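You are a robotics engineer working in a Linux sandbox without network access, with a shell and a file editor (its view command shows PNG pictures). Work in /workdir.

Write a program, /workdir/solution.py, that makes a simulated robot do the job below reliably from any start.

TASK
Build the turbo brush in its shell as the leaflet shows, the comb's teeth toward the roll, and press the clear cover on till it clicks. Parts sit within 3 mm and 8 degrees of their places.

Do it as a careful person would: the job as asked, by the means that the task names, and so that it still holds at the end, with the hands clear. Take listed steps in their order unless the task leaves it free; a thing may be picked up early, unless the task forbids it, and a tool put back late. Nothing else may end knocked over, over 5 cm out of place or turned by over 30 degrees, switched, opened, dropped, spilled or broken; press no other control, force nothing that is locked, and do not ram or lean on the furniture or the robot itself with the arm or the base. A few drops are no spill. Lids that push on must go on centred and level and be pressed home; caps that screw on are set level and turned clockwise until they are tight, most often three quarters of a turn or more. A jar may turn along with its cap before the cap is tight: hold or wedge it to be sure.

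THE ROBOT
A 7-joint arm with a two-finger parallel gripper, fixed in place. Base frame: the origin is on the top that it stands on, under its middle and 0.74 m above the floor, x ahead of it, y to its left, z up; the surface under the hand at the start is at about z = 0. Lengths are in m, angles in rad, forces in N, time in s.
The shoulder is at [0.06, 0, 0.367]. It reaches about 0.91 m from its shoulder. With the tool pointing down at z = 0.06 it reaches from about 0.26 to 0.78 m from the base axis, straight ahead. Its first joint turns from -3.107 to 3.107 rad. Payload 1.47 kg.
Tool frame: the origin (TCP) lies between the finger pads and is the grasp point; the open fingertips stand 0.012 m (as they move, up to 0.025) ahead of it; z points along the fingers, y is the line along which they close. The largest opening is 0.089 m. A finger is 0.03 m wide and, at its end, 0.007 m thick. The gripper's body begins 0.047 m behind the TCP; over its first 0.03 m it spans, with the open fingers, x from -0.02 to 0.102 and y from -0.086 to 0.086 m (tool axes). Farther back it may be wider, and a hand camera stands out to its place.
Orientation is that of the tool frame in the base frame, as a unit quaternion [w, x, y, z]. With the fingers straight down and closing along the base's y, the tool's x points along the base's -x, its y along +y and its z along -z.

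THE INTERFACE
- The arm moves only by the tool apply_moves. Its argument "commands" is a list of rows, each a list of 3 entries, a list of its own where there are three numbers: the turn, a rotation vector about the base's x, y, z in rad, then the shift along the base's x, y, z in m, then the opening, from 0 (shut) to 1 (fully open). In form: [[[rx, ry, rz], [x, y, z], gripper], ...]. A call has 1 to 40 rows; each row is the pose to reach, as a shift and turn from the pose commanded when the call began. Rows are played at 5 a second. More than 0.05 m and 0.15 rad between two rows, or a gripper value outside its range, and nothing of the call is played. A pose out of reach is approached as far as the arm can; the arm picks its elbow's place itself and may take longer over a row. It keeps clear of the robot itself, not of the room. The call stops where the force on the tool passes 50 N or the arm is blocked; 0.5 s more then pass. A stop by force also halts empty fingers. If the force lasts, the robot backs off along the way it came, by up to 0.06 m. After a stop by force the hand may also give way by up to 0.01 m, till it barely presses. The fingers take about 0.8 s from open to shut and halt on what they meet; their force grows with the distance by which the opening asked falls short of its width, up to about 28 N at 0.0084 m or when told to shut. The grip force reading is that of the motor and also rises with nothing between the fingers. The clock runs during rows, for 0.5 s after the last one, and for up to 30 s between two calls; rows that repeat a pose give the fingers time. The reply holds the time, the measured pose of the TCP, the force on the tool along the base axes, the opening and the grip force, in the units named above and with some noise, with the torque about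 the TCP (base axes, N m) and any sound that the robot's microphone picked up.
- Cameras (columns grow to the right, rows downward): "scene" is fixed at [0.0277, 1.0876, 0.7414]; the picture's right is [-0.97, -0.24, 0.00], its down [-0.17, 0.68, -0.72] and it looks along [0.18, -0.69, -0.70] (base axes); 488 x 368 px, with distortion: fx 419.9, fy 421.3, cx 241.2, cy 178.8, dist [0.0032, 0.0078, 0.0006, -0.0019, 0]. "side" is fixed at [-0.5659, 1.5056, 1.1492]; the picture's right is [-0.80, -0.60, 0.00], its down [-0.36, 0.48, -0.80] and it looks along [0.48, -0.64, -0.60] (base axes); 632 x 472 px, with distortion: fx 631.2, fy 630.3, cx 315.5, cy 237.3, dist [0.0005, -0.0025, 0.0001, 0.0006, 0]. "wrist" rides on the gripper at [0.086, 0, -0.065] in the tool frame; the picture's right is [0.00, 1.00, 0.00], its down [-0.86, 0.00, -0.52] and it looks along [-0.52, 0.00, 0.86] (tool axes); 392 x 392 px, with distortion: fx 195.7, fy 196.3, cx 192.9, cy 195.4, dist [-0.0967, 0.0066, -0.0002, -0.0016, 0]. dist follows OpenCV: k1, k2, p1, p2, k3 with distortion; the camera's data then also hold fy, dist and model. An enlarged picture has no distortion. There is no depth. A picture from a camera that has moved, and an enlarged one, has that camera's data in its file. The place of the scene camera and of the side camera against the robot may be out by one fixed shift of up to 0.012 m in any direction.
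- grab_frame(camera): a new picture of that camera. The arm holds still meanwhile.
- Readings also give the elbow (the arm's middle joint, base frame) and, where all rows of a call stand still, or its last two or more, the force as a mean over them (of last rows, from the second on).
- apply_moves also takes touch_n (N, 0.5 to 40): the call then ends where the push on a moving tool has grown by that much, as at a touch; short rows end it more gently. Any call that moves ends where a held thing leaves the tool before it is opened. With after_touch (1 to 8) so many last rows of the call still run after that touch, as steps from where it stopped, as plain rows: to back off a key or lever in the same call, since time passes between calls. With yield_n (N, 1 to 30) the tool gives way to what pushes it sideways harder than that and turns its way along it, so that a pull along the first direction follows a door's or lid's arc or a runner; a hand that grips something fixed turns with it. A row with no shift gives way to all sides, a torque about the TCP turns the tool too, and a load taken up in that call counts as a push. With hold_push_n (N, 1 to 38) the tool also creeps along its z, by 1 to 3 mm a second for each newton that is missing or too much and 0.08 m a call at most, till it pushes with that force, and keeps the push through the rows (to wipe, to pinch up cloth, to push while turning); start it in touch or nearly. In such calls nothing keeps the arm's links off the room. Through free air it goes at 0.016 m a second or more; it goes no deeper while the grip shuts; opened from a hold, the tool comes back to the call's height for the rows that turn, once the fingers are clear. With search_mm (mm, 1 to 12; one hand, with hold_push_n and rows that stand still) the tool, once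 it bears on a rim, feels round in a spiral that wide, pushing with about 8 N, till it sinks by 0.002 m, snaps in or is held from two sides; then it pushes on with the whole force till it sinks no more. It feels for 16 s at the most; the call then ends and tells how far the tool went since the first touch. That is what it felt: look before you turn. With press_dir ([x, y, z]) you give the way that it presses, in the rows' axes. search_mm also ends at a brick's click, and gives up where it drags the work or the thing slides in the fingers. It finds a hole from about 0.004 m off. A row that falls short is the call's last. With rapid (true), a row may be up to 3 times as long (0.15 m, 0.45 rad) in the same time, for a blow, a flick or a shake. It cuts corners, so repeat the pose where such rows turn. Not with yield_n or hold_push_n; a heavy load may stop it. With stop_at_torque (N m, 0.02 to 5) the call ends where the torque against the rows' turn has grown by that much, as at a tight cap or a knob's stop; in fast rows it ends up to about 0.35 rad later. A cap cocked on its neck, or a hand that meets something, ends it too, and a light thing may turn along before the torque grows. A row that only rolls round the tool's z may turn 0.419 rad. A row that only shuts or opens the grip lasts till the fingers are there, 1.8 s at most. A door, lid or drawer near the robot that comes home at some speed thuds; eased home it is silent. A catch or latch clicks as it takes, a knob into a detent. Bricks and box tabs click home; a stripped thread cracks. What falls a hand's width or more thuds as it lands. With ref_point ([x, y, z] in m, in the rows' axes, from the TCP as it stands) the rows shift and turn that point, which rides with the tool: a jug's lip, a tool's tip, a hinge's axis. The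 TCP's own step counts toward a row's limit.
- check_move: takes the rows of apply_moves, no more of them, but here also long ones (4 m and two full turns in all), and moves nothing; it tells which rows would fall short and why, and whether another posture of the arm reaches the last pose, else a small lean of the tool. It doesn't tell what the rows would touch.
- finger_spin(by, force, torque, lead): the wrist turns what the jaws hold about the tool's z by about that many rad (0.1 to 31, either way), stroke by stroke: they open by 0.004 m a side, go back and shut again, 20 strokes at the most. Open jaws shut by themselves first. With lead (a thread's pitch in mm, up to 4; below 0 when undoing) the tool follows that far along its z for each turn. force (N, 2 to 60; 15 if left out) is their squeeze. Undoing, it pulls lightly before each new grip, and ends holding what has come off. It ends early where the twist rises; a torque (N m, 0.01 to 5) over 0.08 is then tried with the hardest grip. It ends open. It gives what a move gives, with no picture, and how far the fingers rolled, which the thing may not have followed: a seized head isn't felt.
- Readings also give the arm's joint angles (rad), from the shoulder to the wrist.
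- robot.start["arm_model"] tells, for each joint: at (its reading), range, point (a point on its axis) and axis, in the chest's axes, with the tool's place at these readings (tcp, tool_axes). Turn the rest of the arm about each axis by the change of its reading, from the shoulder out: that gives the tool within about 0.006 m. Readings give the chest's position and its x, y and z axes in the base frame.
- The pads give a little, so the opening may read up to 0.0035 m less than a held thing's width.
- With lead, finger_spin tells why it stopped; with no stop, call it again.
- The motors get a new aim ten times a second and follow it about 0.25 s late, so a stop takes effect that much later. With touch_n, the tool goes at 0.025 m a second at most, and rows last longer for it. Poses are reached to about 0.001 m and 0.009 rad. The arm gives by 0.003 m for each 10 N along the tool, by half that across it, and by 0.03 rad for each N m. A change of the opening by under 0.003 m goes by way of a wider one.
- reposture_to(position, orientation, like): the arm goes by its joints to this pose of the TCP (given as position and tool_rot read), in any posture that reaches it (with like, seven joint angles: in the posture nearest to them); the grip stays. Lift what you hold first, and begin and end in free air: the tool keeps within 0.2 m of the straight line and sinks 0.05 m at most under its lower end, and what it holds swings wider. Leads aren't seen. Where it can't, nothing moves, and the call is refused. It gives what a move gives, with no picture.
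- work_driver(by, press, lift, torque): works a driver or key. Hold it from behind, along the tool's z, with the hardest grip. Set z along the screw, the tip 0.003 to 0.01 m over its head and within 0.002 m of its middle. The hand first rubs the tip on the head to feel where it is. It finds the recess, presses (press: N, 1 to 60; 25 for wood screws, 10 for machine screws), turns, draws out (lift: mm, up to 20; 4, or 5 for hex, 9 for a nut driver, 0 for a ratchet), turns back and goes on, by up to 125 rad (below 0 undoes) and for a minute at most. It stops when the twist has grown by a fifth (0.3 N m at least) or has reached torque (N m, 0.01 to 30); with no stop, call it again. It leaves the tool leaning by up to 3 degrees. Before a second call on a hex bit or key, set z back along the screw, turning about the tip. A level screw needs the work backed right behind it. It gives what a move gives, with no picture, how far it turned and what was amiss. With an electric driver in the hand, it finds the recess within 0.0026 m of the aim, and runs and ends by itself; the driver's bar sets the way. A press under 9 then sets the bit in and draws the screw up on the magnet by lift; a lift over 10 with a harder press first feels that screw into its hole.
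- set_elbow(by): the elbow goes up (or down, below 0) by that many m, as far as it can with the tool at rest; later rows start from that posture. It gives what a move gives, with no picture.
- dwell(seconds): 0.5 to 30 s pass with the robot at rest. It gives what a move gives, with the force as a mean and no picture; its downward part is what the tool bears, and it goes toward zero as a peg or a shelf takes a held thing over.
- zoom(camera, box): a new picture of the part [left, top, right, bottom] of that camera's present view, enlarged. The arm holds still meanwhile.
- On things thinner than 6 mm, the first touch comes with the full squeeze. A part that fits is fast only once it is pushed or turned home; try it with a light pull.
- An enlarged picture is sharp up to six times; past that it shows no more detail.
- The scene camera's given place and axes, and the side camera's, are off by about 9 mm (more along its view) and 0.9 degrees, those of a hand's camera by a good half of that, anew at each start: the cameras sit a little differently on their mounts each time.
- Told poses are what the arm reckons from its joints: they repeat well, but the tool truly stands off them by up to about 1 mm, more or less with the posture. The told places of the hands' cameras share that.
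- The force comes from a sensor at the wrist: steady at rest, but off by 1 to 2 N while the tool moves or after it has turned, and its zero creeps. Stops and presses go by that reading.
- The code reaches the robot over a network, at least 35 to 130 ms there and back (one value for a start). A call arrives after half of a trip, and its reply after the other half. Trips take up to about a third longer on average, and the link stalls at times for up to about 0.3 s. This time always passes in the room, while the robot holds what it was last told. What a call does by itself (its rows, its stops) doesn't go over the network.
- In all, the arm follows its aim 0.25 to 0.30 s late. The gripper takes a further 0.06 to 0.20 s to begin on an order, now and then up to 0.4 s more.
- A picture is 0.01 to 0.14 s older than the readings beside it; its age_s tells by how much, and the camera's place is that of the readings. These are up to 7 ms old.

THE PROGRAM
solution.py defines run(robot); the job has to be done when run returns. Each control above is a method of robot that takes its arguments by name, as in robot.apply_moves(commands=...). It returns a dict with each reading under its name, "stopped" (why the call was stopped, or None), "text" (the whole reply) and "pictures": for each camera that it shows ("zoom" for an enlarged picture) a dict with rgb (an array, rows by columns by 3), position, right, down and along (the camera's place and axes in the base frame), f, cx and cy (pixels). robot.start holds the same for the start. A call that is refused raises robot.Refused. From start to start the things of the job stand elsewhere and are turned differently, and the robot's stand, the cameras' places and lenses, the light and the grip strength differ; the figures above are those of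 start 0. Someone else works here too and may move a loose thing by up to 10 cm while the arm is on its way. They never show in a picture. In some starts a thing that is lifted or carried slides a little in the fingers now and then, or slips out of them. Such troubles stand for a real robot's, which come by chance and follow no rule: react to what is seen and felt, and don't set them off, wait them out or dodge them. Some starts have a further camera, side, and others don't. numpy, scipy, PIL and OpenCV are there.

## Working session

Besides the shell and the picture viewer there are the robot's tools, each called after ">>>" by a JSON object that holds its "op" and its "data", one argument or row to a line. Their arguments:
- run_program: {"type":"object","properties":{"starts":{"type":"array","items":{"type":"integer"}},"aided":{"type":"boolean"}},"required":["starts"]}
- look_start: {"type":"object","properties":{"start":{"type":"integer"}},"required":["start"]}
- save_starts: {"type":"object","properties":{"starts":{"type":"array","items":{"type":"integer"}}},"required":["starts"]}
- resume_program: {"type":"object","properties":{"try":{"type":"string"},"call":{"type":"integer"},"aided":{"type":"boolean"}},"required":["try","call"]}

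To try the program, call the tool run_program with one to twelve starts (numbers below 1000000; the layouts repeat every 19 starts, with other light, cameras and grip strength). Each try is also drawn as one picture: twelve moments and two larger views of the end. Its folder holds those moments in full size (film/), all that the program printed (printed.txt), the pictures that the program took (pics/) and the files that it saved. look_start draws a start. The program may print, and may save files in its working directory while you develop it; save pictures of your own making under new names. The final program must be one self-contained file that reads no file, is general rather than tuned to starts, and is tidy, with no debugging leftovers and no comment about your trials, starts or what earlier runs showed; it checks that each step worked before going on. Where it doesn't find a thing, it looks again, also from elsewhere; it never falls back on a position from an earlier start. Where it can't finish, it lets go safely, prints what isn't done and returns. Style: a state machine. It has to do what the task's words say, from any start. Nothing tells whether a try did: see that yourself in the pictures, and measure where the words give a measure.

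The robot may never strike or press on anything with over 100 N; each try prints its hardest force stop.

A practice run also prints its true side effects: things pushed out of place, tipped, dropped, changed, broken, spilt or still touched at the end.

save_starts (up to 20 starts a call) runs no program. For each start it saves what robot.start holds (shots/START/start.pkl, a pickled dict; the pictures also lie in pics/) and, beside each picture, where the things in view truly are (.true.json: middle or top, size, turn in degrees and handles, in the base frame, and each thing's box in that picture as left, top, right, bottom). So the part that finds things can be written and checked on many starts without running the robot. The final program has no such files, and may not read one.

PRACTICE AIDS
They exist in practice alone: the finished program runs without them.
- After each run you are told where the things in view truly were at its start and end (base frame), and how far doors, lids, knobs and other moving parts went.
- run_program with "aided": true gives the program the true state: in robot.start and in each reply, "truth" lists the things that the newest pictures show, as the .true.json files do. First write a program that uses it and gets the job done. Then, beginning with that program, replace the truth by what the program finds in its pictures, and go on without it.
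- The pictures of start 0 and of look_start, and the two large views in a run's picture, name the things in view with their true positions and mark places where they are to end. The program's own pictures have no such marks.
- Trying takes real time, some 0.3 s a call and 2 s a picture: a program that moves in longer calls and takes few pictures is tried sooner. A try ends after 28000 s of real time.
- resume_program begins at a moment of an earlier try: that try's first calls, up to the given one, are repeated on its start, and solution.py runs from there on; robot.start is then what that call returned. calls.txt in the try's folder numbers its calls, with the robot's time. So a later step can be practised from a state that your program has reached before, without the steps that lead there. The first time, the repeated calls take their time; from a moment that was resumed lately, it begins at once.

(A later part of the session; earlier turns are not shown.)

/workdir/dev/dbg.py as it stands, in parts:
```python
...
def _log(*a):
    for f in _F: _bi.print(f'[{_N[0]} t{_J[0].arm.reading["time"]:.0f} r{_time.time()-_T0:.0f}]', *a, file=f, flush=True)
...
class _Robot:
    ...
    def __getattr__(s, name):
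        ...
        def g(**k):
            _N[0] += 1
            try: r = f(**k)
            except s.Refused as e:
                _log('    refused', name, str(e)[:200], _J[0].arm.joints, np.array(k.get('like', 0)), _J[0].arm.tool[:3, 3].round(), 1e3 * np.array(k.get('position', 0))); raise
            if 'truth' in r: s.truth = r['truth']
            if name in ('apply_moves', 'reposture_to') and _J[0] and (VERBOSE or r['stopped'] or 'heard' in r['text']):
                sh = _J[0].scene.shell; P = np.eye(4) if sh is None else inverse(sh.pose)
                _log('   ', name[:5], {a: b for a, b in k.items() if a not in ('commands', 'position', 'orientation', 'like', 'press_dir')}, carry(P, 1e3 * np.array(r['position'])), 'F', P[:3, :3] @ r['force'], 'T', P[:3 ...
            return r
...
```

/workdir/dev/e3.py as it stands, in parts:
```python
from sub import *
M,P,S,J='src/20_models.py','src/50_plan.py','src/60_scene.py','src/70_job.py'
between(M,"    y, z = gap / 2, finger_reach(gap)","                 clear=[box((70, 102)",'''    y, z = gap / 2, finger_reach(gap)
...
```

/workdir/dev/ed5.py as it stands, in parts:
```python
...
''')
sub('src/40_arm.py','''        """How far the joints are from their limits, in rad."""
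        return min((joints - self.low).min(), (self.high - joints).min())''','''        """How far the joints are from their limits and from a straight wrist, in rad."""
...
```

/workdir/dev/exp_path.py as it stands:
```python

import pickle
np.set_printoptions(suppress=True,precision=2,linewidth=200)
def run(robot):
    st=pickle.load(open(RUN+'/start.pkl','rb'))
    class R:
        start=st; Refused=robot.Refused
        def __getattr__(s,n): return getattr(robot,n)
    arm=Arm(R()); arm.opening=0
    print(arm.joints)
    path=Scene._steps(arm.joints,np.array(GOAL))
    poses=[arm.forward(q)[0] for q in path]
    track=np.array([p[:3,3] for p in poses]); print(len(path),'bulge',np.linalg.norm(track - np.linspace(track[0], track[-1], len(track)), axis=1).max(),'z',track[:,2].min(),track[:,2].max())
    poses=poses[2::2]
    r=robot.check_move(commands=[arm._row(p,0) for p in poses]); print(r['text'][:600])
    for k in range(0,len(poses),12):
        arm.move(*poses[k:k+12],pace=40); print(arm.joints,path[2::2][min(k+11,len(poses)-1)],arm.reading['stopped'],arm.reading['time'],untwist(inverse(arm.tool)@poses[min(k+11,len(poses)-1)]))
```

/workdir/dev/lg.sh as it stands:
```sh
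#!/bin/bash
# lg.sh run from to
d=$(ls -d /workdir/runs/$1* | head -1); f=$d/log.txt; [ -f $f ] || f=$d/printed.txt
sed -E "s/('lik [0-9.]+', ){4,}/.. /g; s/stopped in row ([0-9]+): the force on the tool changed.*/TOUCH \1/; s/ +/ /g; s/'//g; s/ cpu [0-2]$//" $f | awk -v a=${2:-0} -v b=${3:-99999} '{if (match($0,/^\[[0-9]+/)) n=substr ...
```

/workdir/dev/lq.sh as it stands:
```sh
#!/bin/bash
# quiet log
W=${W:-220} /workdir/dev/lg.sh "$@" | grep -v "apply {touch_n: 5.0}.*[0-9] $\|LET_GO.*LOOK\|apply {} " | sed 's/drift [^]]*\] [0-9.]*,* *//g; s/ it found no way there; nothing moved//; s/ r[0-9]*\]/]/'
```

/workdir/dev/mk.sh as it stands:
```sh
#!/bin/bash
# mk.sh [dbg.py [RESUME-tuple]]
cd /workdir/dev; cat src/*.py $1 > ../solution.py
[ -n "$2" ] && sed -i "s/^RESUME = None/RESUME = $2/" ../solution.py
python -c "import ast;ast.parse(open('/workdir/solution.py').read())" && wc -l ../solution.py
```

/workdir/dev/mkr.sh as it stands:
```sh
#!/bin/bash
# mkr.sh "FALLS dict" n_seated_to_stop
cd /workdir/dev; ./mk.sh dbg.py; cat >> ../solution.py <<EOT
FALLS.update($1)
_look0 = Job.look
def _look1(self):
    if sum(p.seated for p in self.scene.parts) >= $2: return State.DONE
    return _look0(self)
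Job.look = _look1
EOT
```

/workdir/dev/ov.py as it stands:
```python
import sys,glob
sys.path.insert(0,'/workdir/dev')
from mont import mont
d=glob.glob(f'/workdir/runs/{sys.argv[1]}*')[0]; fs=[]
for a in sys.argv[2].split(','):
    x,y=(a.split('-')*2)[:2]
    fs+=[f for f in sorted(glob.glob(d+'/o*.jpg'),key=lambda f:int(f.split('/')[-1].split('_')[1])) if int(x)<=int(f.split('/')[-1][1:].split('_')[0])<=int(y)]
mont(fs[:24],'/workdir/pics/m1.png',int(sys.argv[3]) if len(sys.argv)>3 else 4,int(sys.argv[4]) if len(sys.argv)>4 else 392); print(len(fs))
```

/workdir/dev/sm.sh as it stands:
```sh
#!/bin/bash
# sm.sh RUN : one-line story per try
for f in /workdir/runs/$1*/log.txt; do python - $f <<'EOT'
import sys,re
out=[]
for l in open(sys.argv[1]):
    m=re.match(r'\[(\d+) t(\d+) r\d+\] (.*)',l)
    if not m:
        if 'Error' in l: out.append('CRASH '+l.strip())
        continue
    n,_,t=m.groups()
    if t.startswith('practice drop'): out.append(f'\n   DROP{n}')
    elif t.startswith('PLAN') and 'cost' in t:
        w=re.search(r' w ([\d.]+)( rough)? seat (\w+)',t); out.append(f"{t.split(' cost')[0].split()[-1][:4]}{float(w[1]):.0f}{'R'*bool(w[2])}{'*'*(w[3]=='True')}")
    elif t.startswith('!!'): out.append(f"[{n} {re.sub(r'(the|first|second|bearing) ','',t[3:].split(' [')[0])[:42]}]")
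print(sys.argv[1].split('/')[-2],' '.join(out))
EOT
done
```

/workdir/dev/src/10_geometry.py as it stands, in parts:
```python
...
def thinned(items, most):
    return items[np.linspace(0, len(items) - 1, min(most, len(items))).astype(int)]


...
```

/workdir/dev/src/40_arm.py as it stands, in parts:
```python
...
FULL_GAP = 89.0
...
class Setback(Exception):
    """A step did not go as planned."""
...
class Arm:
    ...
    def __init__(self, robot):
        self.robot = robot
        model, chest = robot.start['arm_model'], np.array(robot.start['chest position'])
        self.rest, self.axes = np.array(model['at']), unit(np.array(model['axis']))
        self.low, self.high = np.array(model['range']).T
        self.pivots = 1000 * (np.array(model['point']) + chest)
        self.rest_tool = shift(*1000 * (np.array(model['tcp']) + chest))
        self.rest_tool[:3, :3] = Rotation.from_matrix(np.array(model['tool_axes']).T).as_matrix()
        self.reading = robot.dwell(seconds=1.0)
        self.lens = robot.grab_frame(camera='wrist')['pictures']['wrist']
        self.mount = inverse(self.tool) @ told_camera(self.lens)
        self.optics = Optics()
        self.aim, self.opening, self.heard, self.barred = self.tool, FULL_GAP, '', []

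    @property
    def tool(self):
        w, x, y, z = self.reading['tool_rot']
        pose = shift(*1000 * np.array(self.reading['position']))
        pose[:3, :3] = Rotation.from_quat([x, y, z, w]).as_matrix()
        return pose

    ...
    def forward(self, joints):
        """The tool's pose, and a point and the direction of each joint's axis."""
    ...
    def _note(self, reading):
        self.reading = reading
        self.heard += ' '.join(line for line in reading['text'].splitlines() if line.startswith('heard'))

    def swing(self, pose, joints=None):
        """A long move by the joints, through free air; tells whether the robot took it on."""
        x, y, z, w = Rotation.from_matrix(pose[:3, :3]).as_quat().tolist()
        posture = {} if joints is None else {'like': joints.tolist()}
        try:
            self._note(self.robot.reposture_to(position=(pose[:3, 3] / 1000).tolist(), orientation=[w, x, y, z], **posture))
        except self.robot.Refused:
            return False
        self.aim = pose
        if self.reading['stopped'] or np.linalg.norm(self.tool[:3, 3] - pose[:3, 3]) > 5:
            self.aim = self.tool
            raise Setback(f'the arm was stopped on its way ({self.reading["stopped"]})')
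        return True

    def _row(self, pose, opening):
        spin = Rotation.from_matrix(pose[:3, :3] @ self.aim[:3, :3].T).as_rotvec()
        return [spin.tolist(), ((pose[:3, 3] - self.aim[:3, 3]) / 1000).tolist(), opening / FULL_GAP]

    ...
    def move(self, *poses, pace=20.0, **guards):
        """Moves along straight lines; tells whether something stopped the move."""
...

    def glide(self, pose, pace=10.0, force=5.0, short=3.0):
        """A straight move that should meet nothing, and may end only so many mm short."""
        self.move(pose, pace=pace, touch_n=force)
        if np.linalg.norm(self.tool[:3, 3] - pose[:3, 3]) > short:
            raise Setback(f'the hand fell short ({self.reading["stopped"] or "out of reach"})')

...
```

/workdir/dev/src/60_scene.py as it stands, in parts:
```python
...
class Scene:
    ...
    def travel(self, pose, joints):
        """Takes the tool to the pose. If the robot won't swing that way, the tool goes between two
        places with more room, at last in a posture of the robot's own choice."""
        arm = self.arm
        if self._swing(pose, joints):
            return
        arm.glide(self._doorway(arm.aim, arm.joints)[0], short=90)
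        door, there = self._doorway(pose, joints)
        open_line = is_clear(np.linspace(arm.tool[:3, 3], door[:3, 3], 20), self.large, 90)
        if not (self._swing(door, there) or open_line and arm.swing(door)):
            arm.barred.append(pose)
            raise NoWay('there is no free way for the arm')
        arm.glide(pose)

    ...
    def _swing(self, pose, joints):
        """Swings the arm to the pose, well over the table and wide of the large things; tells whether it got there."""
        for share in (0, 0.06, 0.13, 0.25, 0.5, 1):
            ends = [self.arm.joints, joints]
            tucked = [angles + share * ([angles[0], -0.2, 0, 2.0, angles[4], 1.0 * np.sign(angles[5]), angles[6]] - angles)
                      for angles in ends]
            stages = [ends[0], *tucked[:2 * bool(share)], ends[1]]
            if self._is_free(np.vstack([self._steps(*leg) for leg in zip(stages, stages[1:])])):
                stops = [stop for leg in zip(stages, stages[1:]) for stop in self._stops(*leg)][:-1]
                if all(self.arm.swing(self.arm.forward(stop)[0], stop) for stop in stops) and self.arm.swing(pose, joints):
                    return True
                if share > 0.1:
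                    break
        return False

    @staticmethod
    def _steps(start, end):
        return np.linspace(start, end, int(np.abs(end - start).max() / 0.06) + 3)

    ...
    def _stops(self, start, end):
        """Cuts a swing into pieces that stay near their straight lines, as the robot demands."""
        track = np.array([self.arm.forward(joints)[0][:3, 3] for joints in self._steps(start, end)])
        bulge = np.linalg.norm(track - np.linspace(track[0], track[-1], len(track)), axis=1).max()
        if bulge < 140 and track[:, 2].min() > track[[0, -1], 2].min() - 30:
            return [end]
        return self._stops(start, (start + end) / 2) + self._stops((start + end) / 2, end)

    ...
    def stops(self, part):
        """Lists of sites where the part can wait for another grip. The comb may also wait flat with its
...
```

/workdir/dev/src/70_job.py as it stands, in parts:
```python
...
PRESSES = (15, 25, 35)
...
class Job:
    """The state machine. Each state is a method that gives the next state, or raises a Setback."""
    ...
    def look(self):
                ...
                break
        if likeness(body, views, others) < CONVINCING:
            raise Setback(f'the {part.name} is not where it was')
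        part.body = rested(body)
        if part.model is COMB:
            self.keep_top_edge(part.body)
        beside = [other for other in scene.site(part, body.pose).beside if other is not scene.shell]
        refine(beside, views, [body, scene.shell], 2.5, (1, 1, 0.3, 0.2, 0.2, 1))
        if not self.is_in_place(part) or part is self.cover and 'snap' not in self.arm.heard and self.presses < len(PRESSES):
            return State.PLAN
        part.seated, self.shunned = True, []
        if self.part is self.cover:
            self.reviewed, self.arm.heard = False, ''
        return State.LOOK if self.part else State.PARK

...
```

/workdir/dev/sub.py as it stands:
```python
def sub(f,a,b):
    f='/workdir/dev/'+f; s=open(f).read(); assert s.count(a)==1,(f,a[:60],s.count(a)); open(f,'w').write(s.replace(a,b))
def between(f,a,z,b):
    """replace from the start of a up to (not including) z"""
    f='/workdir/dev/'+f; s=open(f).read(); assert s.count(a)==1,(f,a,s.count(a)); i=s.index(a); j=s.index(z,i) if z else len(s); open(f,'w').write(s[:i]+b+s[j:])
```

>>> {"op": "resume_program", "data": {
  "try": "037_start211",
  "call": 190
}}

```text
start 211: the program ran to its end; ended at 272 s after 6 calls; force stops 0; side effects: tb block1 is still touched; picture: runs/038_start211/film.png
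truly, at the start (base frame, m): red comb middle [0.65, -0.401, 0.024], turned -43.0 degrees; bearing block middle [0.645, -0.469, 0.022], turned 160.0 degrees; bearing block middle [0.744, -0.133, 0.013], turned -107.0 degrees; small brush roll middle [0.28, -0.112, 0.034], turned -46.0 degrees; green turbine middle [0.337, -0.056, 0.034], turned -46.0 degrees; orange gear middle [0.372, 0.038, 0.034], turned -46.0 degrees; hose neck middle [0.496, 0.184, 0.019], turned -35.0 degrees; clear turbo brush cover middle [0.795, -0.274, 0.029], turned -41.0 degrees; turbo brush shell middle [0.54, -0.175, 0.026], turned -45.0 degrees; axle board middle [0.348, -0.047, 0.019], turned -46.0 degrees; comb board middle [0.629, -0.423, 0.011], turned -43.0 degrees
truly, at the end (base frame, m): red comb middle [0.65, -0.401, 0.024], turned -43.0 degrees; bearing block middle [0.459, -0.16, 0.026], turned -45.0 degrees; bearing block middle [0.446, -0.37, 0.098], turned -1.0 degrees; small brush roll middle [0.28, -0.112, 0.034], turned -46.0 degrees; green turbine middle [0.337, -0.056, 0.034], turned -46.0 degrees; orange gear middle [0.372, 0.038, 0.034], turned -46.0 degrees; hose neck middle [0.496, 0.184, 0.019], turned -35.0 degrees; clear turbo brush cover middle [0.795, -0.274, 0.029], turned -41.0 degrees; turbo brush shell middle [0.54, -0.175, 0.026], turned -45.0 degrees; comb board middle [0.629, -0.423, 0.011], turned -43.0 degrees; axle board middle [0.348, -0.047, 0.019], turned -46.0 degrees
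[-0.01  0.77  0.    1.81 -1.97  0.72  2.55]
64 bulge 35.97887975053289 z 108.15096364971974 118.84462770551386
every row is in reach
[-0.14  0.65 -0.15  1.97 -1.64  0.53  1.15] [-0.26  0.64 -0.    1.96 -1.69  0.6   1.15] None 266.7 [ 0.89 -0.75  0.2   0.    0.    0.  ]
[-0.39  0.51 -0.15  2.12 -1.34  0.42 -0.3 ] [-0.52  0.51 -0.01  2.12 -1.41  0.48 -0.26] None 270.0 [ 0.82 -0.16  0.35 -0.   -0.    0.01]
[-0.58  0.44 -0.11  2.21 -1.2   0.38 -1.11] [-0.67  0.44 -0.01  2.2  -1.24  0.41 -1.08] None 272.2 [0.35 0.22 0.14 0.   0.   0.01]
```

```bash
cd /workdir/dev; cat src/*.py > ../solution.py; echo "RUN='/workdir/runs/037_start215'; GOAL=[-0.63,0.24,-0.05,2.5,-2.85,-0.54,0.63]" >> ../solution.py; cat exp_path.py >> ../solution.py
```

```text
(no output)
```

>>> {"op": "resume_program", "data": {
  "try": "037_start215",
  "call": 310
}}

```text
start 215: the program ran to its end; ended at 516 s after 5 calls; force stops 0; side effects: tb turbine is still touched; picture: runs/039_start215/film.png
truly, at the start (base frame, m): red comb middle [0.128, -0.313, 0.024], turned -109.0 degrees; bearing block middle [0.243, -0.241, 0.013], turned 32.0 degrees; bearing block middle [0.28, -0.26, 0.013], turned 134.0 degrees; small brush roll middle [0.225, 0.144, 0.034], turned -87.0 degrees; green turbine middle [0.305, 0.149, 0.034], turned -87.0 degrees; orange gear middle [0.393, 0.197, 0.034], turned -87.0 degrees; hose neck middle [0.453, 0.0, 0.019], turned -73.0 degrees; clear turbo brush cover middle [0.365, -0.41, 0.029], turned 179.0 degrees; turbo brush leaflet middle [0.586, -0.105, 0.133], turned -90.0 degrees; turbo brush shell middle [0.258, -0.105, 0.026], turned -90.0 degrees; axle board middle [0.319, 0.149, 0.019], turned -87.0 degrees
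truly, at the end (base frame, m): red comb middle [0.19, -0.106, 0.028], turned -90.0 degrees; bearing block middle [0.211, -0.038, 0.026], turned 90.0 degrees; bearing block middle [0.211, -0.174, 0.026], turned 90.0 degrees; small brush roll middle [0.211, -0.106, 0.028], turned -90.0 degrees; green turbine middle [0.28, -0.08, 0.105], turned -89.0 degrees; orange gear middle [0.242, -0.049, 0.036], turned 90.0 degrees; hose neck middle [0.453, 0.0, 0.019], turned -73.0 degrees; clear turbo brush cover middle [0.365, -0.41, 0.029], turned 179.0 degrees; turbo brush shell middle [0.258, -0.105, 0.026], turned -90.0 degrees; axle board middle [0.32, 0.149, 0.019], turned -87.0 degrees; turbo brush leaflet middle [0.586, -0.105, 0.133], turned -90.0 degrees; comb board middle [0.099, -0.303, 0.011], turned -109.0 degrees
[-0.08  0.08 -0.05  2.66 -1.18  0.   -0.51]
30 bulge 53.24760417928016 z 122.77663512220403 153.09455440215294
every row is in reach
[-0.33  0.21 -0.29  2.55 -2.45 -0.47  0.3 ] [-0.54  0.21 -0.05  2.53 -2.56 -0.45  0.43] None 514.3 [-0.09  0.35  0.16  0.   -0.    0.01]
[-0.3   0.25 -0.41  2.52 -2.64 -0.55  0.41] [-0.61  0.23 -0.05  2.51 -2.79 -0.52  0.59] None 515.5 [ 0.08  0.14 -0.06  0.    0.    0.  ]
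```

```bash
cd /workdir/dev; python - <<'EOT'
from sub import *
sub('src/40_arm.py',"""    def glide(self, pose,""","""    def follow(self, path, pose):
        \"\"\"Leads the tool to the pose along a path of joint angles; tells whether the robot took it on.\"\"\"
        poses = np.array([self.forward(joints)[0] for joints in path[2:-1:2]] + [pose])
        if 'every row is in reach' not in self.robot.check_move(commands=[self._row(step, self.opening) for step in thinned(poses, 40)])['text']:
            return False
        for first in range(0, len(poses), 7):
            self.move(*poses[first:first + 7], pace=40)
            self._check_arrival(poses[first:first + 7][-1])
        return True

    def glide(self, pose,""")
sub('src/40_arm.py',"""        self.aim = pose
        if self.reading['stopped'] or np.linalg.norm(self.tool[:3, 3] - pose[:3, 3]) > 5:
            self.aim = self.tool
            raise Setback(f'the arm was stopped on its way ({self.reading["stopped"]})')
        return True
""","""        self.aim = pose
        self._check_arrival(pose)
        return True

    def _check_arrival(self, pose):
        if self.reading['stopped'] or np.linalg.norm(self.tool[:3, 3] - pose[:3, 3]) > 8:
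            self.aim = self.tool
            raise Setback(f'the arm did not arrive ({self.reading["stopped"] or "out of reach"})')
""")
sub('src/60_scene.py',"""                stops = [stop for leg in zip(stages, stages[1:]) for stop in self._stops(*leg)][:-1]
                if all(self.arm.swing(self.arm.forward(stop)[0], stop) for stop in stops) and self.arm.swing(pose, joints):
                    return True
                if share > 0.1:
                    break
        return False
""","""                stops = [stop for leg in zip(stages, stages[1:]) for stop in self._stops(*leg)]
                poses = [arm.forward(stop)[0] for stop in stops[:-1]] + [pose]
                if all(arm.swing(there, stop) or arm.follow(self._steps(arm.joints, stop), there) for there, stop in zip(poses, stops)):
                    return True
                if share > 0.1:
                    break
        return False
""")
sub('src/60_scene.py',"""        for share in (0, 0.06, 0.13, 0.25, 0.5, 1):
            ends = [self.arm.joints, joints]
""","""        arm = self.arm
        for share in (0, 0.06, 0.13, 0.25, 0.5, 1):
            ends = [arm.joints, joints]
""")
sub('dbg.py',"""            if 'truth' in r:""","""            if name == 'check_move' and len(k['commands']) > 1: _log('    follow', r['text'][:150].replace('\\n', ' '))
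            if 'truth' in r:""")
EOT
./mkr.sh "{'brush roll':1,'gear':1,'turbine':1,'hose neck':1,'cover':1}" 9
```

```text
2004 ../solution.py
```

>>> {"op": "run_program", "data": {
  "starts": [214,215,216,217,218,219,200,202],
  "aided": true
}}

```text
start 214: the program ran to its end; ended at 915 s after 402 calls; force stops 0; side effects: tb roll is still touched; picture: runs/040_start214/film.png
truly, at the start (base frame, m): red comb middle [0.142, -0.337, 0.024], turned -120.0 degrees; bearing block middle [0.238, -0.252, 0.013], turned 14.0 degrees; bearing block middle [0.311, -0.261, 0.013], turned 24.0 degrees; small brush roll middle [0.2, 0.112, 0.034], turned -81.0 degrees; green turbine middle [0.279, 0.126, 0.034], turned -81.0 degrees; orange gear middle [0.361, 0.183, 0.034], turned -81.0 degrees; hose neck middle [0.465, 0.187, 0.019], turned 121.0 degrees; clear turbo brush cover middle [0.319, -0.401, 0.029], turned 90.0 degrees; turbo brush leaflet middle [0.586, -0.105, 0.133], turned -90.0 degrees; axle board middle [0.294, 0.127, 0.019], turned -81.0 degrees; turbo brush shell middle [0.258, -0.105, 0.026], turned -90.0 degrees
truly, at the end (base frame, m): red comb middle [0.191, -0.105, 0.028], turned -90.0 degrees; bearing block middle [0.212, -0.038, 0.026], turned -89.0 degrees; bearing block middle [0.212, -0.173, 0.026], turned -89.0 degrees; small brush roll middle [0.118, 0.005, 0.016], turned -88.0 degrees; green turbine middle [0.279, 0.126, 0.034], turned -81.0 degrees; orange gear middle [0.361, 0.183, 0.034], turned -81.0 degrees; hose neck middle [0.465, 0.187, 0.019], turned 121.0 degrees; clear turbo brush cover middle [0.319, -0.401, 0.029], turned 90.0 degrees; axle board middle [0.294, 0.127, 0.019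], turned -81.0 degrees; turbo brush shell middle [0.258, -0.105, 0.026], turned -90.0 degrees
14 setbacks; 402 Not in place: brush roll, gear, turbine, hos

start 215: the program ran to its end; ended at 1280 s after 826 calls; force stops 0; side effects: none; picture: runs/040_start215/film.png
truly, at the start (base frame, m): red comb middle [0.128, -0.313, 0.024], turned -109.0 degrees; bearing block middle [0.243, -0.241, 0.013], turned 32.0 degrees; bearing block middle [0.28, -0.26, 0.013], turned 134.0 degrees; small brush roll middle [0.225, 0.144, 0.034], turned -87.0 degrees; green turbine middle [0.305, 0.149, 0.034], turned -87.0 degrees; orange gear middle [0.393, 0.197, 0.034], turned -87.0 degrees; hose neck middle [0.453, 0.0, 0.019], turned -73.0 degrees; clear turbo brush cover middle [0.365, -0.41, 0.029], turned 179.0 degrees; turbo brush leaflet middle [0.586, -0.105, 0.133], turned -90.0 degrees; turbo brush shell middle [0.258, -0.105, 0.026], turned -90.0 degrees; axle board middle [0.319, 0.149, 0.019], turned -87.0 degrees
truly, at the end (base frame, m): red comb middle [0.191, -0.105, 0.028], turned -90.0 degrees; bearing block middle [0.212, -0.037, 0.026], turned 91.0 degrees; bearing block middle [0.212, -0.174, 0.026], turned 90.0 degrees; small brush roll middle [0.212, -0.105, 0.028], turned -90.0 degrees; green turbine middle [0.269, -0.089, 0.036], turned -90.0 degrees; orange gear middle [0.242, -0.049, 0.036], turned 90.0 degrees; hose neck middle [0.331, -0.105, 0.035], turned 90.0 degrees; clear turbo brush cover middle [0.244, -0.105, 0.05], turned -89.0 degrees; turbo brush shell middle [0.258, -0.105, 0.026], turned -90.0 degrees; comb board middle [0.099, -0.303, 0.011], turned -109.0 degrees; axle board middle [0.319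, 0.149, 0.019], turned -87.0 degrees; turbo brush leaflet middle [0.586, -0.105, 0.133], turned -90.0 degrees
5 setbacks; 826 The brush is built and its cover is on.

start 216: the program ran to its end; ended at 1141 s after 859 calls; force stops 0; side effects: none; picture: runs/040_start216/film.png
truly, at the start (base frame, m): red comb middle [0.232, -0.255, 0.024], turned -179.0 degrees; bearing block middle [0.493, -0.126, 0.013], turned -37.0 degrees; bearing block middle [0.369, -0.166, 0.013], turned 67.0 degrees; small brush roll middle [0.693, -0.19, 0.034], turned -179.0 degrees; green turbine middle [0.696, -0.27, 0.034], turned -179.0 degrees; orange gear middle [0.74, -0.36, 0.034], turned -179.0 degrees; hose neck middle [0.489, -0.395, 0.019], turned -35.0 degrees; clear turbo brush cover middle [0.258, -0.367, 0.029], turned 178.0 degrees; turbo brush shell middle [0.495, -0.258, 0.026], turned 180.0 degrees; comb board middle [0.231, -0.225, 0.011], turned -179.0 degrees; turbo brush leaflet middle [0.544, -0.567, 0.133], turned 178.0 degrees; white cone deck middle [0.04, -0.382, 0.01], turned 180.0 degrees; axle board middle [0.694, -0.285, 0.019], turned -179.0 degrees
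truly, at the end (base frame, m): red comb middle [0.496, -0.191, 0.028], turned -180.0 degrees; bearing block middle [0.428, -0.212, 0.026], turned 0.0 degrees; bearing block middle [0.563, -0.212, 0.026], turned 0.0 degrees; small brush roll middle [0.495, -0.212, 0.028], turned 180.0 degrees; green turbine middle [0.513, -0.269, 0.036], turned -180.0 degrees; orange gear middle [0.551, -0.242, 0.036], turned -180.0 degrees; hose neck middle [0.495, -0.331, 0.035], turned -180.0 degrees; clear turbo brush cover middle [0.495, -0.244, 0.05], turned -180.0 degrees; turbo brush shell middle [0.495, -0.258, 0.026], turned -180.0 degrees; axle board middle [0.695, -0.284, 0.019], turned -180.0 degrees; turbo brush leaflet middle [0.544, -0.567, 0.133], turned 178.0 degrees; comb board middle [0.231, -0.225, 0.011], turned -179.0 degrees
7 setbacks; 859 The brush is built and its cover is on.

start 217: the program ran to its end; ended at 1116 s after 786 calls; force stops 0; side effects: none; picture: runs/040_start217/film.png
truly, at the start (base frame, m): red comb middle [0.246, -0.257, 0.024], turned 180.0 degrees; bearing block middle [0.305, -0.11, 0.013], turned -16.0 degrees; bearing block middle [0.408, -0.406, 0.013], turned -75.0 degrees; small brush roll middle [0.719, -0.232, 0.034], turned 178.0 degrees; green turbine middle [0.718, -0.312, 0.034], turned 178.0 degrees; orange gear middle [0.758, -0.403, 0.034], turned 178.0 degrees; hose neck middle [0.479, -0.409, 0.019], turned 69.0 degrees; clear turbo brush cover middle [0.247, -0.386, 0.029], turned 178.0 degrees; turbo brush shell middle [0.495, -0.258, 0.026], turned 180.0 degrees; turbo brush leaflet middle [0.491, -0.58, 0.133], turned -180.0 degrees; comb board middle [0.246, -0.227, 0.011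], turned 180.0 degrees; axle board middle [0.716, -0.327, 0.019], turned 178.0 degrees; white cone deck middle [0.04, -0.382, 0.01], turned 180.0 degrees
truly, at the end (base frame, m): red comb middle [0.496, -0.191, 0.028], turned 180.0 degrees; bearing block middle [0.428, -0.213, 0.026], turned 0.0 degrees; bearing block middle [0.564, -0.213, 0.026], turned 0.0 degrees; small brush roll middle [0.497, -0.212, 0.028], turned -180.0 degrees; green turbine middle [0.512, -0.27, 0.036], turned 180.0 degrees; orange gear middle [0.551, -0.243, 0.036], turned 180.0 degrees; hose neck middle [0.495, -0.331, 0.035], turned 180.0 degrees; clear turbo brush cover middle [0.495, -0.244, 0.05], turned 180.0 degrees; turbo brush shell middle [0.495, -0.258, 0.026], turned 180.0 degrees; axle board middle [0.716, -0.328, 0.019], turned 178.0 degrees; comb board middle [0.246, -0.228, 0.011], turned 180.0 degrees; turbo brush leaflet middle [0.491, -0.58, 0.133], turned -180.0 degrees
5 setbacks; 786 The brush is built and its cover is on.

start 218: the program ran to its end; ended at 1133 s after 771 calls; force stops 0; side effects: none; picture: runs/040_start218/film.png
truly, at the start (base frame, m): red comb middle [0.716, 0.236, 0.024], turned 5.0 degrees; bearing block middle [0.376, 0.292, 0.013], turned 2.0 degrees; bearing block middle [0.421, 0.377, 0.013], turned 24.0 degrees; small brush roll middle [0.255, 0.145, 0.034], turned -3.0 degrees; green turbine middle [0.258, 0.225, 0.034], turned -3.0 degrees; orange gear middle [0.219, 0.317, 0.034], turned -3.0 degrees; hose neck middle [0.244, 0.431, 0.019], turned 50.0 degrees; clear turbo brush cover middle [0.801, 0.384, 0.029], turned -92.0 degrees; axle board middle [0.26, 0.239, 0.019], turned -3.0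 degrees; turbo brush shell middle [0.505, 0.208, 0.026], turned 0.0 degrees; turbo brush leaflet middle [0.505, 0.535, 0.133], turned 0.0 degrees
truly, at the end (base frame, m): red comb middle [0.505, 0.141, 0.028], turned 0.0 degrees; bearing block middle [0.438, 0.162, 0.026], turned 0.0 degrees; bearing block middle [0.573, 0.162, 0.026], turned 0.0 degrees; small brush roll middle [0.505, 0.162, 0.028], turned 0.0 degrees; green turbine middle [0.489, 0.219, 0.036], turned 0.0 degrees; orange gear middle [0.449, 0.192, 0.036], turned 0.0 degrees; hose neck middle [0.506, 0.281, 0.036], turned 2.0 degrees; clear turbo brush cover middle [0.506, 0.194, 0.051], turned 0.0 degrees; turbo brush shell middle [0.506, 0.208, 0.026], turned 0.0 degrees; comb board middle [0.718, 0.206, 0.011], turned 5.0 degrees; axle board middle [0.26, 0.239, 0.019], turned -3.0 degrees; turbo brush leaflet middle [0.505, 0.535, 0.133], turned 0.0 degrees
5 setbacks; 771 The brush is built and its cover is on.

start 219: the program ran to its end; ended at 1085 s after 791 calls; force stops 0; side effects: none; picture: runs/040_start219/film.png
truly, at the start (base frame, m): red comb middle [0.306, -0.026, 0.024], turned -114.0 degrees; bearing block middle [0.308, 0.201, 0.013], turned -43.0 degrees; bearing block middle [0.307, 0.048, 0.022], turned -48.0 degrees; small brush roll middle [0.538, 0.328, 0.034], turned -129.0 degrees; green turbine middle [0.601, 0.279, 0.034], turned -129.0 degrees; orange gear middle [0.698, 0.256, 0.034], turned -129.0 degrees; hose neck middle [0.615, 0.106, 0.019], turned -165.0 degrees; clear turbo brush cover middle [0.37, -0.162, 0.029], turned -140.0 degrees; axle board middle [0.611, 0.269, 0.019], turned -129.0 degrees; turbo brush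 shell middle [0.462, 0.097, 0.026], turned -135.0 degrees
truly, at the end (base frame, m): red comb middle [0.415, 0.144, 0.028], turned -135.0 degrees; bearing block middle [0.477, 0.177, 0.026], turned -135.0 degrees; bearing block middle [0.381, 0.081, 0.026], turned 45.0 degrees; small brush roll middle [0.429, 0.13, 0.028], turned -135.0 degrees; green turbine middle [0.481, 0.101, 0.036], turned -135.0 degrees; orange gear middle [0.49, 0.148, 0.036], turned -135.0 degrees; hose neck middle [0.513, 0.046, 0.035], turned 45.0 degrees; clear turbo brush cover middle [0.452, 0.107, 0.05], turned -135.0 degrees; turbo brush shell middle [0.462, 0.097, 0.026], turned -135.0 degrees; comb board middle [0.279, -0.014, 0.011], turned -114.0 degrees; axle board middle [0.612, 0.269, 0.019], turned -129.0 degrees; turbo brush leaflet middle [0.662, -0.149, 0.133], turned -134.0 degrees
5 setbacks; 791 The brush is built and its cover is on.

start 200: the program ran to its end; ended at 999 s after 753 calls; force stops 0; side effects: none; picture: runs/040_start200/film.png
truly, at the start (base frame, m): red comb middle [0.306, -0.026, 0.024], turned -114.0 degrees; bearing block middle [0.308, 0.201, 0.013], turned -43.0 degrees; bearing block middle [0.307, 0.048, 0.022], turned -48.0 degrees; small brush roll middle [0.538, 0.328, 0.034], turned -129.0 degrees; green turbine middle [0.601, 0.279, 0.034], turned -129.0 degrees; orange gear middle [0.698, 0.256, 0.034], turned -129.0 degrees; hose neck middle [0.615, 0.106, 0.019], turned -165.0 degrees; clear turbo brush cover middle [0.37, -0.162, 0.029], turned -140.0 degrees; turbo brush shell middle [0.462, 0.097, 0.026], turned -135.0 degrees; turbo brush leaflet middle [0.662, -0.149, 0.133], turned -134.0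 degrees; comb board middle [0.278, -0.014, 0.011], turned -114.0 degrees; axle board middle [0.611, 0.269, 0.019], turned -129.0 degrees
truly, at the end (base frame, m): red comb middle [0.415, 0.145, 0.028], turned -135.0 degrees; bearing block middle [0.478, 0.178, 0.026], turned 45.0 degrees; bearing block middle [0.382, 0.082, 0.026], turned 45.0 degrees; small brush roll middle [0.429, 0.13, 0.028], turned -135.0 degrees; green turbine middle [0.482, 0.101, 0.036], turned -135.0 degrees; orange gear middle [0.491, 0.148, 0.036], turned 45.0 degrees; hose neck middle [0.514, 0.045, 0.035], turned 45.0 degrees; clear turbo brush cover middle [0.452, 0.107, 0.05], turned -135.0 degrees; turbo brush shell middle [0.462, 0.097, 0.026], turned -135.0 degrees; comb board middle [0.278, -0.014, 0.011], turned -114.0 degrees; axle board middle [0.612, 0.268, 0.019], turned -129.0 degrees; turbo brush leaflet middle [0.662, -0.149, 0.133], turned -134.0 degrees
5 setbacks; 753 The brush is built and its cover is on.

start 202: the program ran to its end; ended at 1358 s after 933 calls; force stops 0; side effects: none; picture: runs/040_start202/film.png
truly, at the start (base frame, m): red comb middle [0.229, -0.46, 0.024], turned -93.0 degrees; bearing block middle [0.13, -0.137, 0.013], turned 6.0 degrees; bearing block middle [0.286, -0.417, 0.013], turned 95.0 degrees; small brush roll middle [0.212, 0.047, 0.034], turned -98.0 degrees; green turbine middle [0.292, 0.038, 0.034], turned -98.0 degrees; orange gear middle [0.386, 0.069, 0.034], turned -98.0 degrees; hose neck middle [0.472, 0.07, 0.023], turned -128.0 degrees; clear turbo brush cover middle [0.378, -0.426, 0.029], turned -91.0 degrees; turbo brush shell middle [0.258, -0.205, 0.026], turned -90.0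 degrees; comb board middle [0.199, -0.458, 0.011], turned -93.0 degrees; turbo brush leaflet middle [0.568, -0.243, 0.133], turned -91.0 degrees
truly, at the end (base frame, m): red comb middle [0.191, -0.205, 0.028], turned -90.0 degrees; bearing block middle [0.212, -0.273, 0.026], turned 90.0 degrees; bearing block middle [0.212, -0.137, 0.026], turned 90.0 degrees; small brush roll middle [0.212, -0.205, 0.028], turned -90.0 degrees; green turbine middle [0.269, -0.189, 0.036], turned -90.0 degrees; orange gear middle [0.243, -0.149, 0.036], turned -90.0 degrees; hose neck middle [0.332, -0.205, 0.035], turned -90.0 degrees; clear turbo brush cover middle [0.245, -0.205, 0.05], turned -90.0 degrees; turbo brush shell middle [0.259, -0.205, 0.026], turned -90.0 degrees; comb board middle [0.199, -0.458, 0.011], turned -93.0 degrees; axle board middle [0.306, 0.034, 0.019], turned -98.0 degrees; turbo brush leaflet middle [0.568, -0.243, 0.133], turned -91.0 degrees
6 setbacks; 933 The brush is built and its cover is on.
```

```bash
cd /workdir/dev; ./sm.sh 040; grep -h follow /workdir/runs/040*/log.txt | cut -c1-200
```

```text
040_start200 bloc8* bloc8* comb3* roll32* 
   DROP213 [217 CARRY: brush roll has slipped out] roll32* gear8* 
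   DROP324 [328 CARRY: gear has slipped out] gear8* turb43* 
   DROP433 [437 CARRY: turbine has slipped out] turb43* neck35* 
   DROP542 [546 CARRY: hose neck has slipped out] neck35* cove14* 
   DROP666 [670 CARRY: cover has slipped out] cove14* [753 The brush is built and its cover is on. ]
040_start202 bloc8* bloc8 [132 CARRY: arm did not arrive (held thing left] bloc8* comb3* roll32* 
   DROP299 [303 CARRY: brush roll has slipped out] roll32* gear8* 
   DROP436 [440 CARRY: gear has slipped out] gear8* turb43* 
   DROP579 [583 CARRY: turbine has slipped out] turb43* neck35* 
   DROP701 [705 CARRY: hose neck has slipped out] neck35* cove14* 
   DROP829 [833 CARRY: cover has slipped out] cove14* [933 The brush is built and its cover is on. ]
040_start214 bloc8* bloc16* comb3* roll32* 
   DROP208 [212 CARRY: brush roll has slipped out] [269 PLAN: there is no way to grip brush roll] [281 PLAN: there is no way to grip brush roll] [293 PLAN: there is no way to grip brush roll] [299 PLAN: there is no way to grip brush roll] [305 PLAN: there is no way to grip brush roll] [311 PLAN: there is no way to grip brush roll] [317 PLAN: there is no way to grip brush roll] [329 PLAN: there is no way to grip brush roll] [341 PLAN: there is no way to grip brush roll] [353 PLAN: there is no way to grip brush roll] [365 PLAN: there is no way to grip brush roll] [377 PLAN: there is no way to grip brush roll] [389 PLAN: there is no way to grip brush roll] [402 Not in place: brush roll, gear, turbine, h]
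040_start215 bloc8* bloc16* comb3* roll32* 
   DROP209 [213 CARRY: brush roll has slipped out] roll32* gear8* 
   DROP328 [332 CARRY: gear has slipped out] gear8* turb43* 
   DROP458 [462 CARRY: turbine has slipped out] turb43* neck35* 
   DROP580 [584 CARRY: hose neck has slipped out] neck35* cove14* 
   DROP714 [718 CARRY: cover has slipped out] cove14* [826 The brush is built and its cover is on. ]
040_start216 bloc8* bloc8* comb3* roll32* 
   DROP201 [205 CARRY: brush roll has slipped out] roll32* gear8* 
   DROP310 [314 CARRY: gear has slipped out] gear38 gear8* [419 PICK: gear is no longer where it was] [432 LOOK: gear is not where it was] gear8* turb43* 
   DROP537 [541 CARRY: turbine has slipped out] turb43* neck35* 
   DROP648 [652 CARRY: hose neck has slipped out] neck35* cove14* 
   DROP766 [770 CARRY: cover has slipped out] cove14* [859 The brush is built and its cover is on. ]
040_start217 bloc8* bloc8* comb3* roll32* 
   DROP203 [207 CARRY: brush roll has slipped out] roll32* gear38 gear8* 
   DROP351 [355 CARRY: gear has slipped out] gear8* turb43* 
   DROP468 [472 CARRY: turbine has slipped out] turb43* neck35* 
   DROP577 [581 CARRY: hose neck has slipped out] neck35* cove14* 
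   DROP703 [707 CARRY: cover has slipped out] cove14* [786 The brush is built and its cover is on. ]
040_start218 bloc8* bloc8* comb3* roll32* 
   DROP219 [223 CARRY: brush roll has slipped out] roll32* gear8* 
   DROP334 [338 CARRY: gear has slipped out] gear8* turb43* 
   DROP463 [467 CARRY: turbine has slipped out] turb43* neck35* 
   DROP584 [588 CARRY: hose neck has slipped out] neck35* cove14* 
   DROP693 [697 CARRY: cover has slipped out] cove14* [771 The brush is built and its cover is on. ]
040_start219 bloc8* bloc8* comb3* roll32* 
   DROP203 [207 CARRY: brush roll has slipped out] roll32* gear8* 
   DROP314 [318 CARRY: gear has slipped out] gear38 gear8* turb43* 
   DROP460 [464 CARRY: turbine has slipped out] turb43* neck35* 
   DROP574 [578 CARRY: hose neck has slipped out] neck35* cove14* 
   DROP698 [702 CARRY: cover has slipped out] cove14* [791 The brush is built and its cover is on. ]
[148 t194 r285]     follow every row is in reach
[658 t961 r1309]     follow every row is in reach
[525 t822 r1143]     follow every row is in reach
[799 t1225 r1612]     follow every row is in reach
[413 t594 r815]     follow every row is in reach
```

View /workdir/runs/040_start214/film.png

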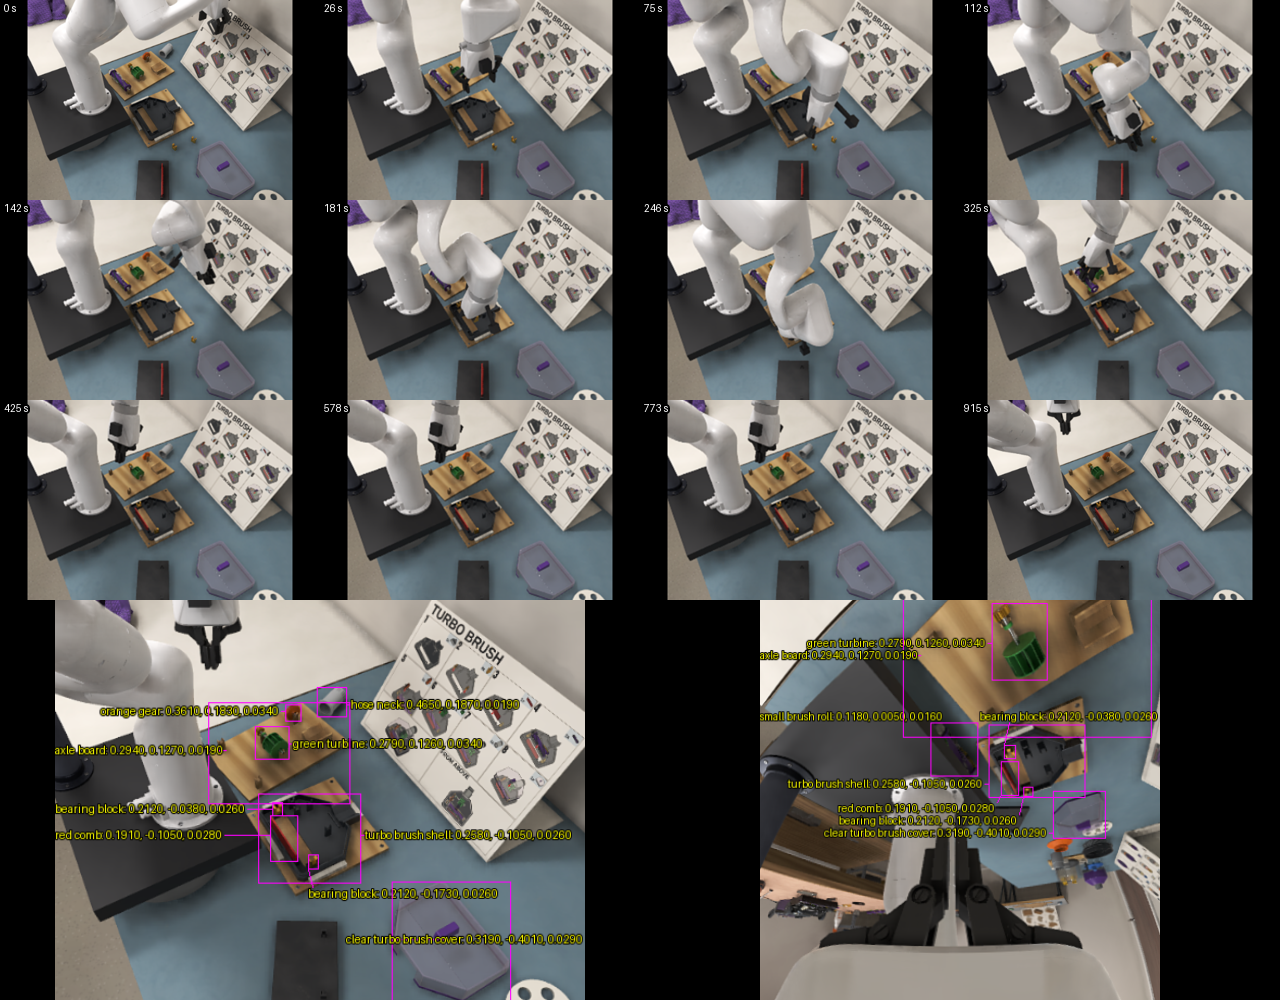

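```bash
cd /workdir/dev; W=250 ./lq.sh 040_start218 660 800; echo; W=250 ./lq.sh 040_start216 380 470; cat /workdir/runs/040_start218/printed.txt; ls /workdir/runs/040_start218 | grep -v "^o\|^job"
```

```text
[662 t954] LOOK hose neck [-0.03 72.82 34.34 -0.01 0.01 89.99] off seat [1.2 0. ] [loc 0.71] -> LOOK
[662 t954] LOOK cover [296.83 176.73 -1.83 1.08 -1.08 -92.06] off seat [353. 92.1] -> REVIEW
[671 t969] REVIEW cover [0.2 1. ]+ [0.6 0.7]+ [0.3 0.5]+ [0.5 0.2]+ [0.2 0. ]+ [0.7 0.2]+ [0.6 0.2]+ [.. lik 0.69] -> LOOK
[677 t982] LOOK cover [296.37 176.95 0.22 0.37 -0.6 -92.18] off seat [353. 92.2] [loc 0.82] -> PLAN cpu 3
[683 t982] PLAN cover cost 2.3 w 13.6 seat True grip [ -0. -12.3 71.22] lean 41 40 to [ 0. -14. 21.] -> PICK
[692 t1005] PICK cover gap 14.0 [edge 0.84, edge 0.84] -> CARRY
[693 t1018] practice drop at [ 42. 11. 92. 1. 2. -91.]
[697 t1022] !! CARRY: the cover has slipped out [hand 0.23 [-0. -0. -0. 0. 0. 0.], gap 0.0 q [ 0.82 0.34 -0.43 2.24 -1.95 0.13 -0.76]]
[699 t1025] RECOVER cover -> SURVEY
[731 t1047] SURVEY cover cover [65. 22. 29.] boards [array([211., 26.]), array([-245., 32.])] [sea 0.82, sea 0.57, sea 0.51] -> LOOK cpu 24
[737 t1078] LOOK cover [ 64.53 21.85 29.08 -19.22 18.19 -76.88] off seat [85.3 81.3] [loc 0.78] -> PLAN cpu 5
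[743 t1078] PLAN cover cost 0.2 w 13.6 seat True grip [-0. -7.48 71.75] lean 14 10 to [ 0. -14. 21.] -> PICK
[752 t1097] PICK cover gap 14.0 [edge 0.73, edge 0.73] -> CARRY
[756 t1104] CARRY cover [hand 0.71 [ 0.1 0.2 -1. 0.3 -0. 0.4]] -> SET_DOWN
[760 t1108] apply {touch_n: 3} [ -0.13 -22.29 92.37] F [ 0.3 -0.2 0. ] T [-0.18 -0.05 0.03] 14.0 TOUCH 12
[760 t1110] SET_DOWN cover [hand 0.77 [ 0. 0.3 1.3 -0.4 -0.5 -0.3], ] -> PRESS
[761 t1110] apply {hold_push_n: 15} [ 0.57 -22.19 92.47] F [-4.79 -0.98 12.5 ] T [-0.01 0.14 0.01] 14.0 
[761 t1113] PRESS cover -> LET_GO
[770 t1126] LOOK cover [ 0.32 -13.87 21.61 -0.11 -0.34 -0.15] off seat [0.7 0.4] [loc 0.81] -> PARK cpu 4
[771 t1133] PARK -> DONE
[771 t1133] !! The brush is built and its cover is on. 

[384 t516] PICK gear gap 33.6 [edge 0.78, edge 0.78] -> CARRY
[390 t525] CARRY gear [hand 0.72 [-0.7 -0.1 -0.3 -0.1 0.1 0.2]] -> SET_DOWN
[393 t526] apply {touch_n: 2.5} [ -78.17 -190.37 34.36] F [-0. -0. 0.2] T [ 0.01 -0.04 -0. ] 33.6 TOUCH 15
[393 t530] SET_DOWN gear [hand 0.70 [-0.3 -0.1 0.6 -0. 0.3 0. ]] -> LET_GO
[408 t554] LOOK gear [ -91.78 -198.66 18.47 -0.18 0.19 -141.75] off seat [186.9 38.3] [loc 0.67, loc 0.70] -> PLAN cpu 4
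[414 t554] PLAN gear cost 0.3 w 8.0 seat True grip [-0. -0. 33.87] lean 0 0 to [-56. -16. 36.] -> PICK
[419 t564] !! PICK: the gear is no longer where it was [edge 0.02, edge 0.02, gap 18.4 q [-0.1 0.59 -0.01 2. 0.01 0.54 0.78]]
[420 t566] RECOVER gear -> LOOK
[432 t585] !! LOOK: the gear is not where it was [loc 0.00, loc 0.00, gap 18.4 q [-0.15 0.35 -0.01 2.05 0.13 0.72 1.83]]
[432 t585] RECOVER gear -> SURVEY
[464 t614] SURVEY gear gear [ -59. -126. 17.] rbine [-201. 12. 34.] neck [ 6. 137. 19.] cover [237. 109. -1.] boards [array([263., -5.]), array([-200., 27.])] [sea 0.63, sea 0.79, sea 0.74, sea 0.75, sea 0.64, sea 0.57] -> LOOK cpu 20
5 setbacks; 771 The brush is built and its cover is on.
calls.txt
film
film.png
log.txt
pics
printed.txt
solution.py
start.pkl
```

```bash
cd /workdir/dev; grep -n "heard" /workdir/runs/040_start218/log.txt | cut -c1-260; for d in /workdir/runs/03[47]_* /workdir/runs/040*; do echo -n "$(basename $d) "; grep -o "^\[[0-9]*\|hold_push_n': [0-9]*\|heard[^']*" <(grep "heard\|hold_push" $d/log.txt) | tr '\n' ' '; echo; done
```

```text
75:[464 t674 r912]     apply {} [-140.2     5.71  127.51] F [-0.2  0.4 -0. ] T [-0.05 -0.04  0.  ] 54.4  ['heard: thud']
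120:[760 t1108 r1476]     apply {'touch_n': 3} [ -0.13 -22.29  92.37] F [ 0.3 -0.2  0. ] T [-0.18 -0.05  0.03] 14.0 stopped in row 12: the force on the tool changed by as much as was ask ['heard: snap']
124:[762 t1113 r1487]     apply {} [  0.37 -22.29  92.37] F [-0.  -0.4  0. ] T [ 0.05 -0.   -0.01] 24.5  ['heard: pop']
034_start200 [404 heard: snap [405 hold_push_n': 15 
034_start201 [393 hold_push_n': 15 heard: snap 
034_start202 [487 hold_push_n': 15 heard: snap 
034_start203 [397 heard: snap [398 hold_push_n': 15 
034_start204 [416 hold_push_n': 15 heard: snap 
034_start205 [487 heard: snap [488 hold_push_n': 15 
034_start206 [692 hold_push_n': 15 heard: snap 
034_start207 [84 heard: thud [763 heard: thud 
034_start208 [483 heard: snap [484 hold_push_n': 15 
034_start209 [490 hold_push_n': 15 heard: snap 
037_start210 [561 heard: thud [728 heard: snap [729 hold_push_n': 15 
037_start211 [604 hold_push_n': 15 heard: snap 
037_start212 [634 heard: snap [635 hold_push_n': 15 
037_start213 [82 heard: thud [543 heard: snap [544 hold_push_n': 15 
037_start214 [411 hold_push_n': 15 heard: snap 
037_start215 [448 hold_push_n': 15 heard: snap 
037_start216 [540 heard: snap [541 hold_push_n': 15 
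037_start217 [417 heard: snap [418 hold_push_n': 15 
037_start218 [550 heard: snap [551 hold_push_n': 15 
037_start219 [389 heard: snap [390 hold_push_n': 15 
040_start200 [214 heard: thud [742 heard: snap [743 hold_push_n': 15 
040_start202 [580 heard: thud [914 hold_push_n': 15 heard: snap 
040_start214 
040_start215 [329 heard: thud [581 heard: thud [807 heard: snap [808 hold_push_n': 15 
040_start216 [311 heard: thud [849 hold_push_n': 15 heard: snap 
040_start217 [352 heard: thud [578 heard: thud [775 heard: snap [776 hold_push_n': 15 
040_start218 [464 heard: thud [760 heard: snap [761 hold_push_n': 15 [762 heard: pop 
040_start219 [315 heard: thud [575 heard: thud [699 heard: thud [781 hold_push_n': 15 heard: snap 
```

```bash
cd /workdir/dev; python - <<'EOT'
from sub import *
sub('src/40_arm.py',"""        self.heard += ' '.join(line for line in reading['text'].splitlines() if line.startswith('heard'))
""","""        heard = ' '.join(line for line in reading['text'].splitlines() if line.startswith('heard'))
        if 'snap' in heard or 'pop' in heard:
            self.latched = heard.rfind('snap') > heard.rfind('pop')
""")
sub('src/40_arm.py',"""        self.aim, self.opening, self.heard, self.barred = self.tool, FULL_GAP, '', []
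""","""        self.aim, self.opening, self.barred = self.tool, FULL_GAP, []
        self.latched = False  # whether a catch was heard to take, and not to let go since
""")
sub('src/70_job.py',"""part is self.cover and 'snap' not in self.arm.heard and self.presses < len(PRESSES):""","""part is self.cover and not self.arm.latched:""")
sub('src/70_job.py',"""self.reviewed, self.arm.heard = False, ''""","""self.reviewed = self.arm.latched = False""")
EOT
ls /workdir/runs/040_start218/job7*; python ov.py 040_start218 734-771 4 392; ./mk.sh dbg.py "('040_start218',764,'LOOK')"; cat >> ../solution.py <<'EOT'
MOST_PICKS = 2
_init = Job.__init__
def _i2(self, r): _init(self, r); self.presses = 1
Job.__init__ = _i2
EOT
```

```text
/workdir/runs/040_start218/job731.pkl
/workdir/runs/040_start218/job737.pkl
/workdir/runs/040_start218/job764.pkl
8
2007 ../solution.py
```

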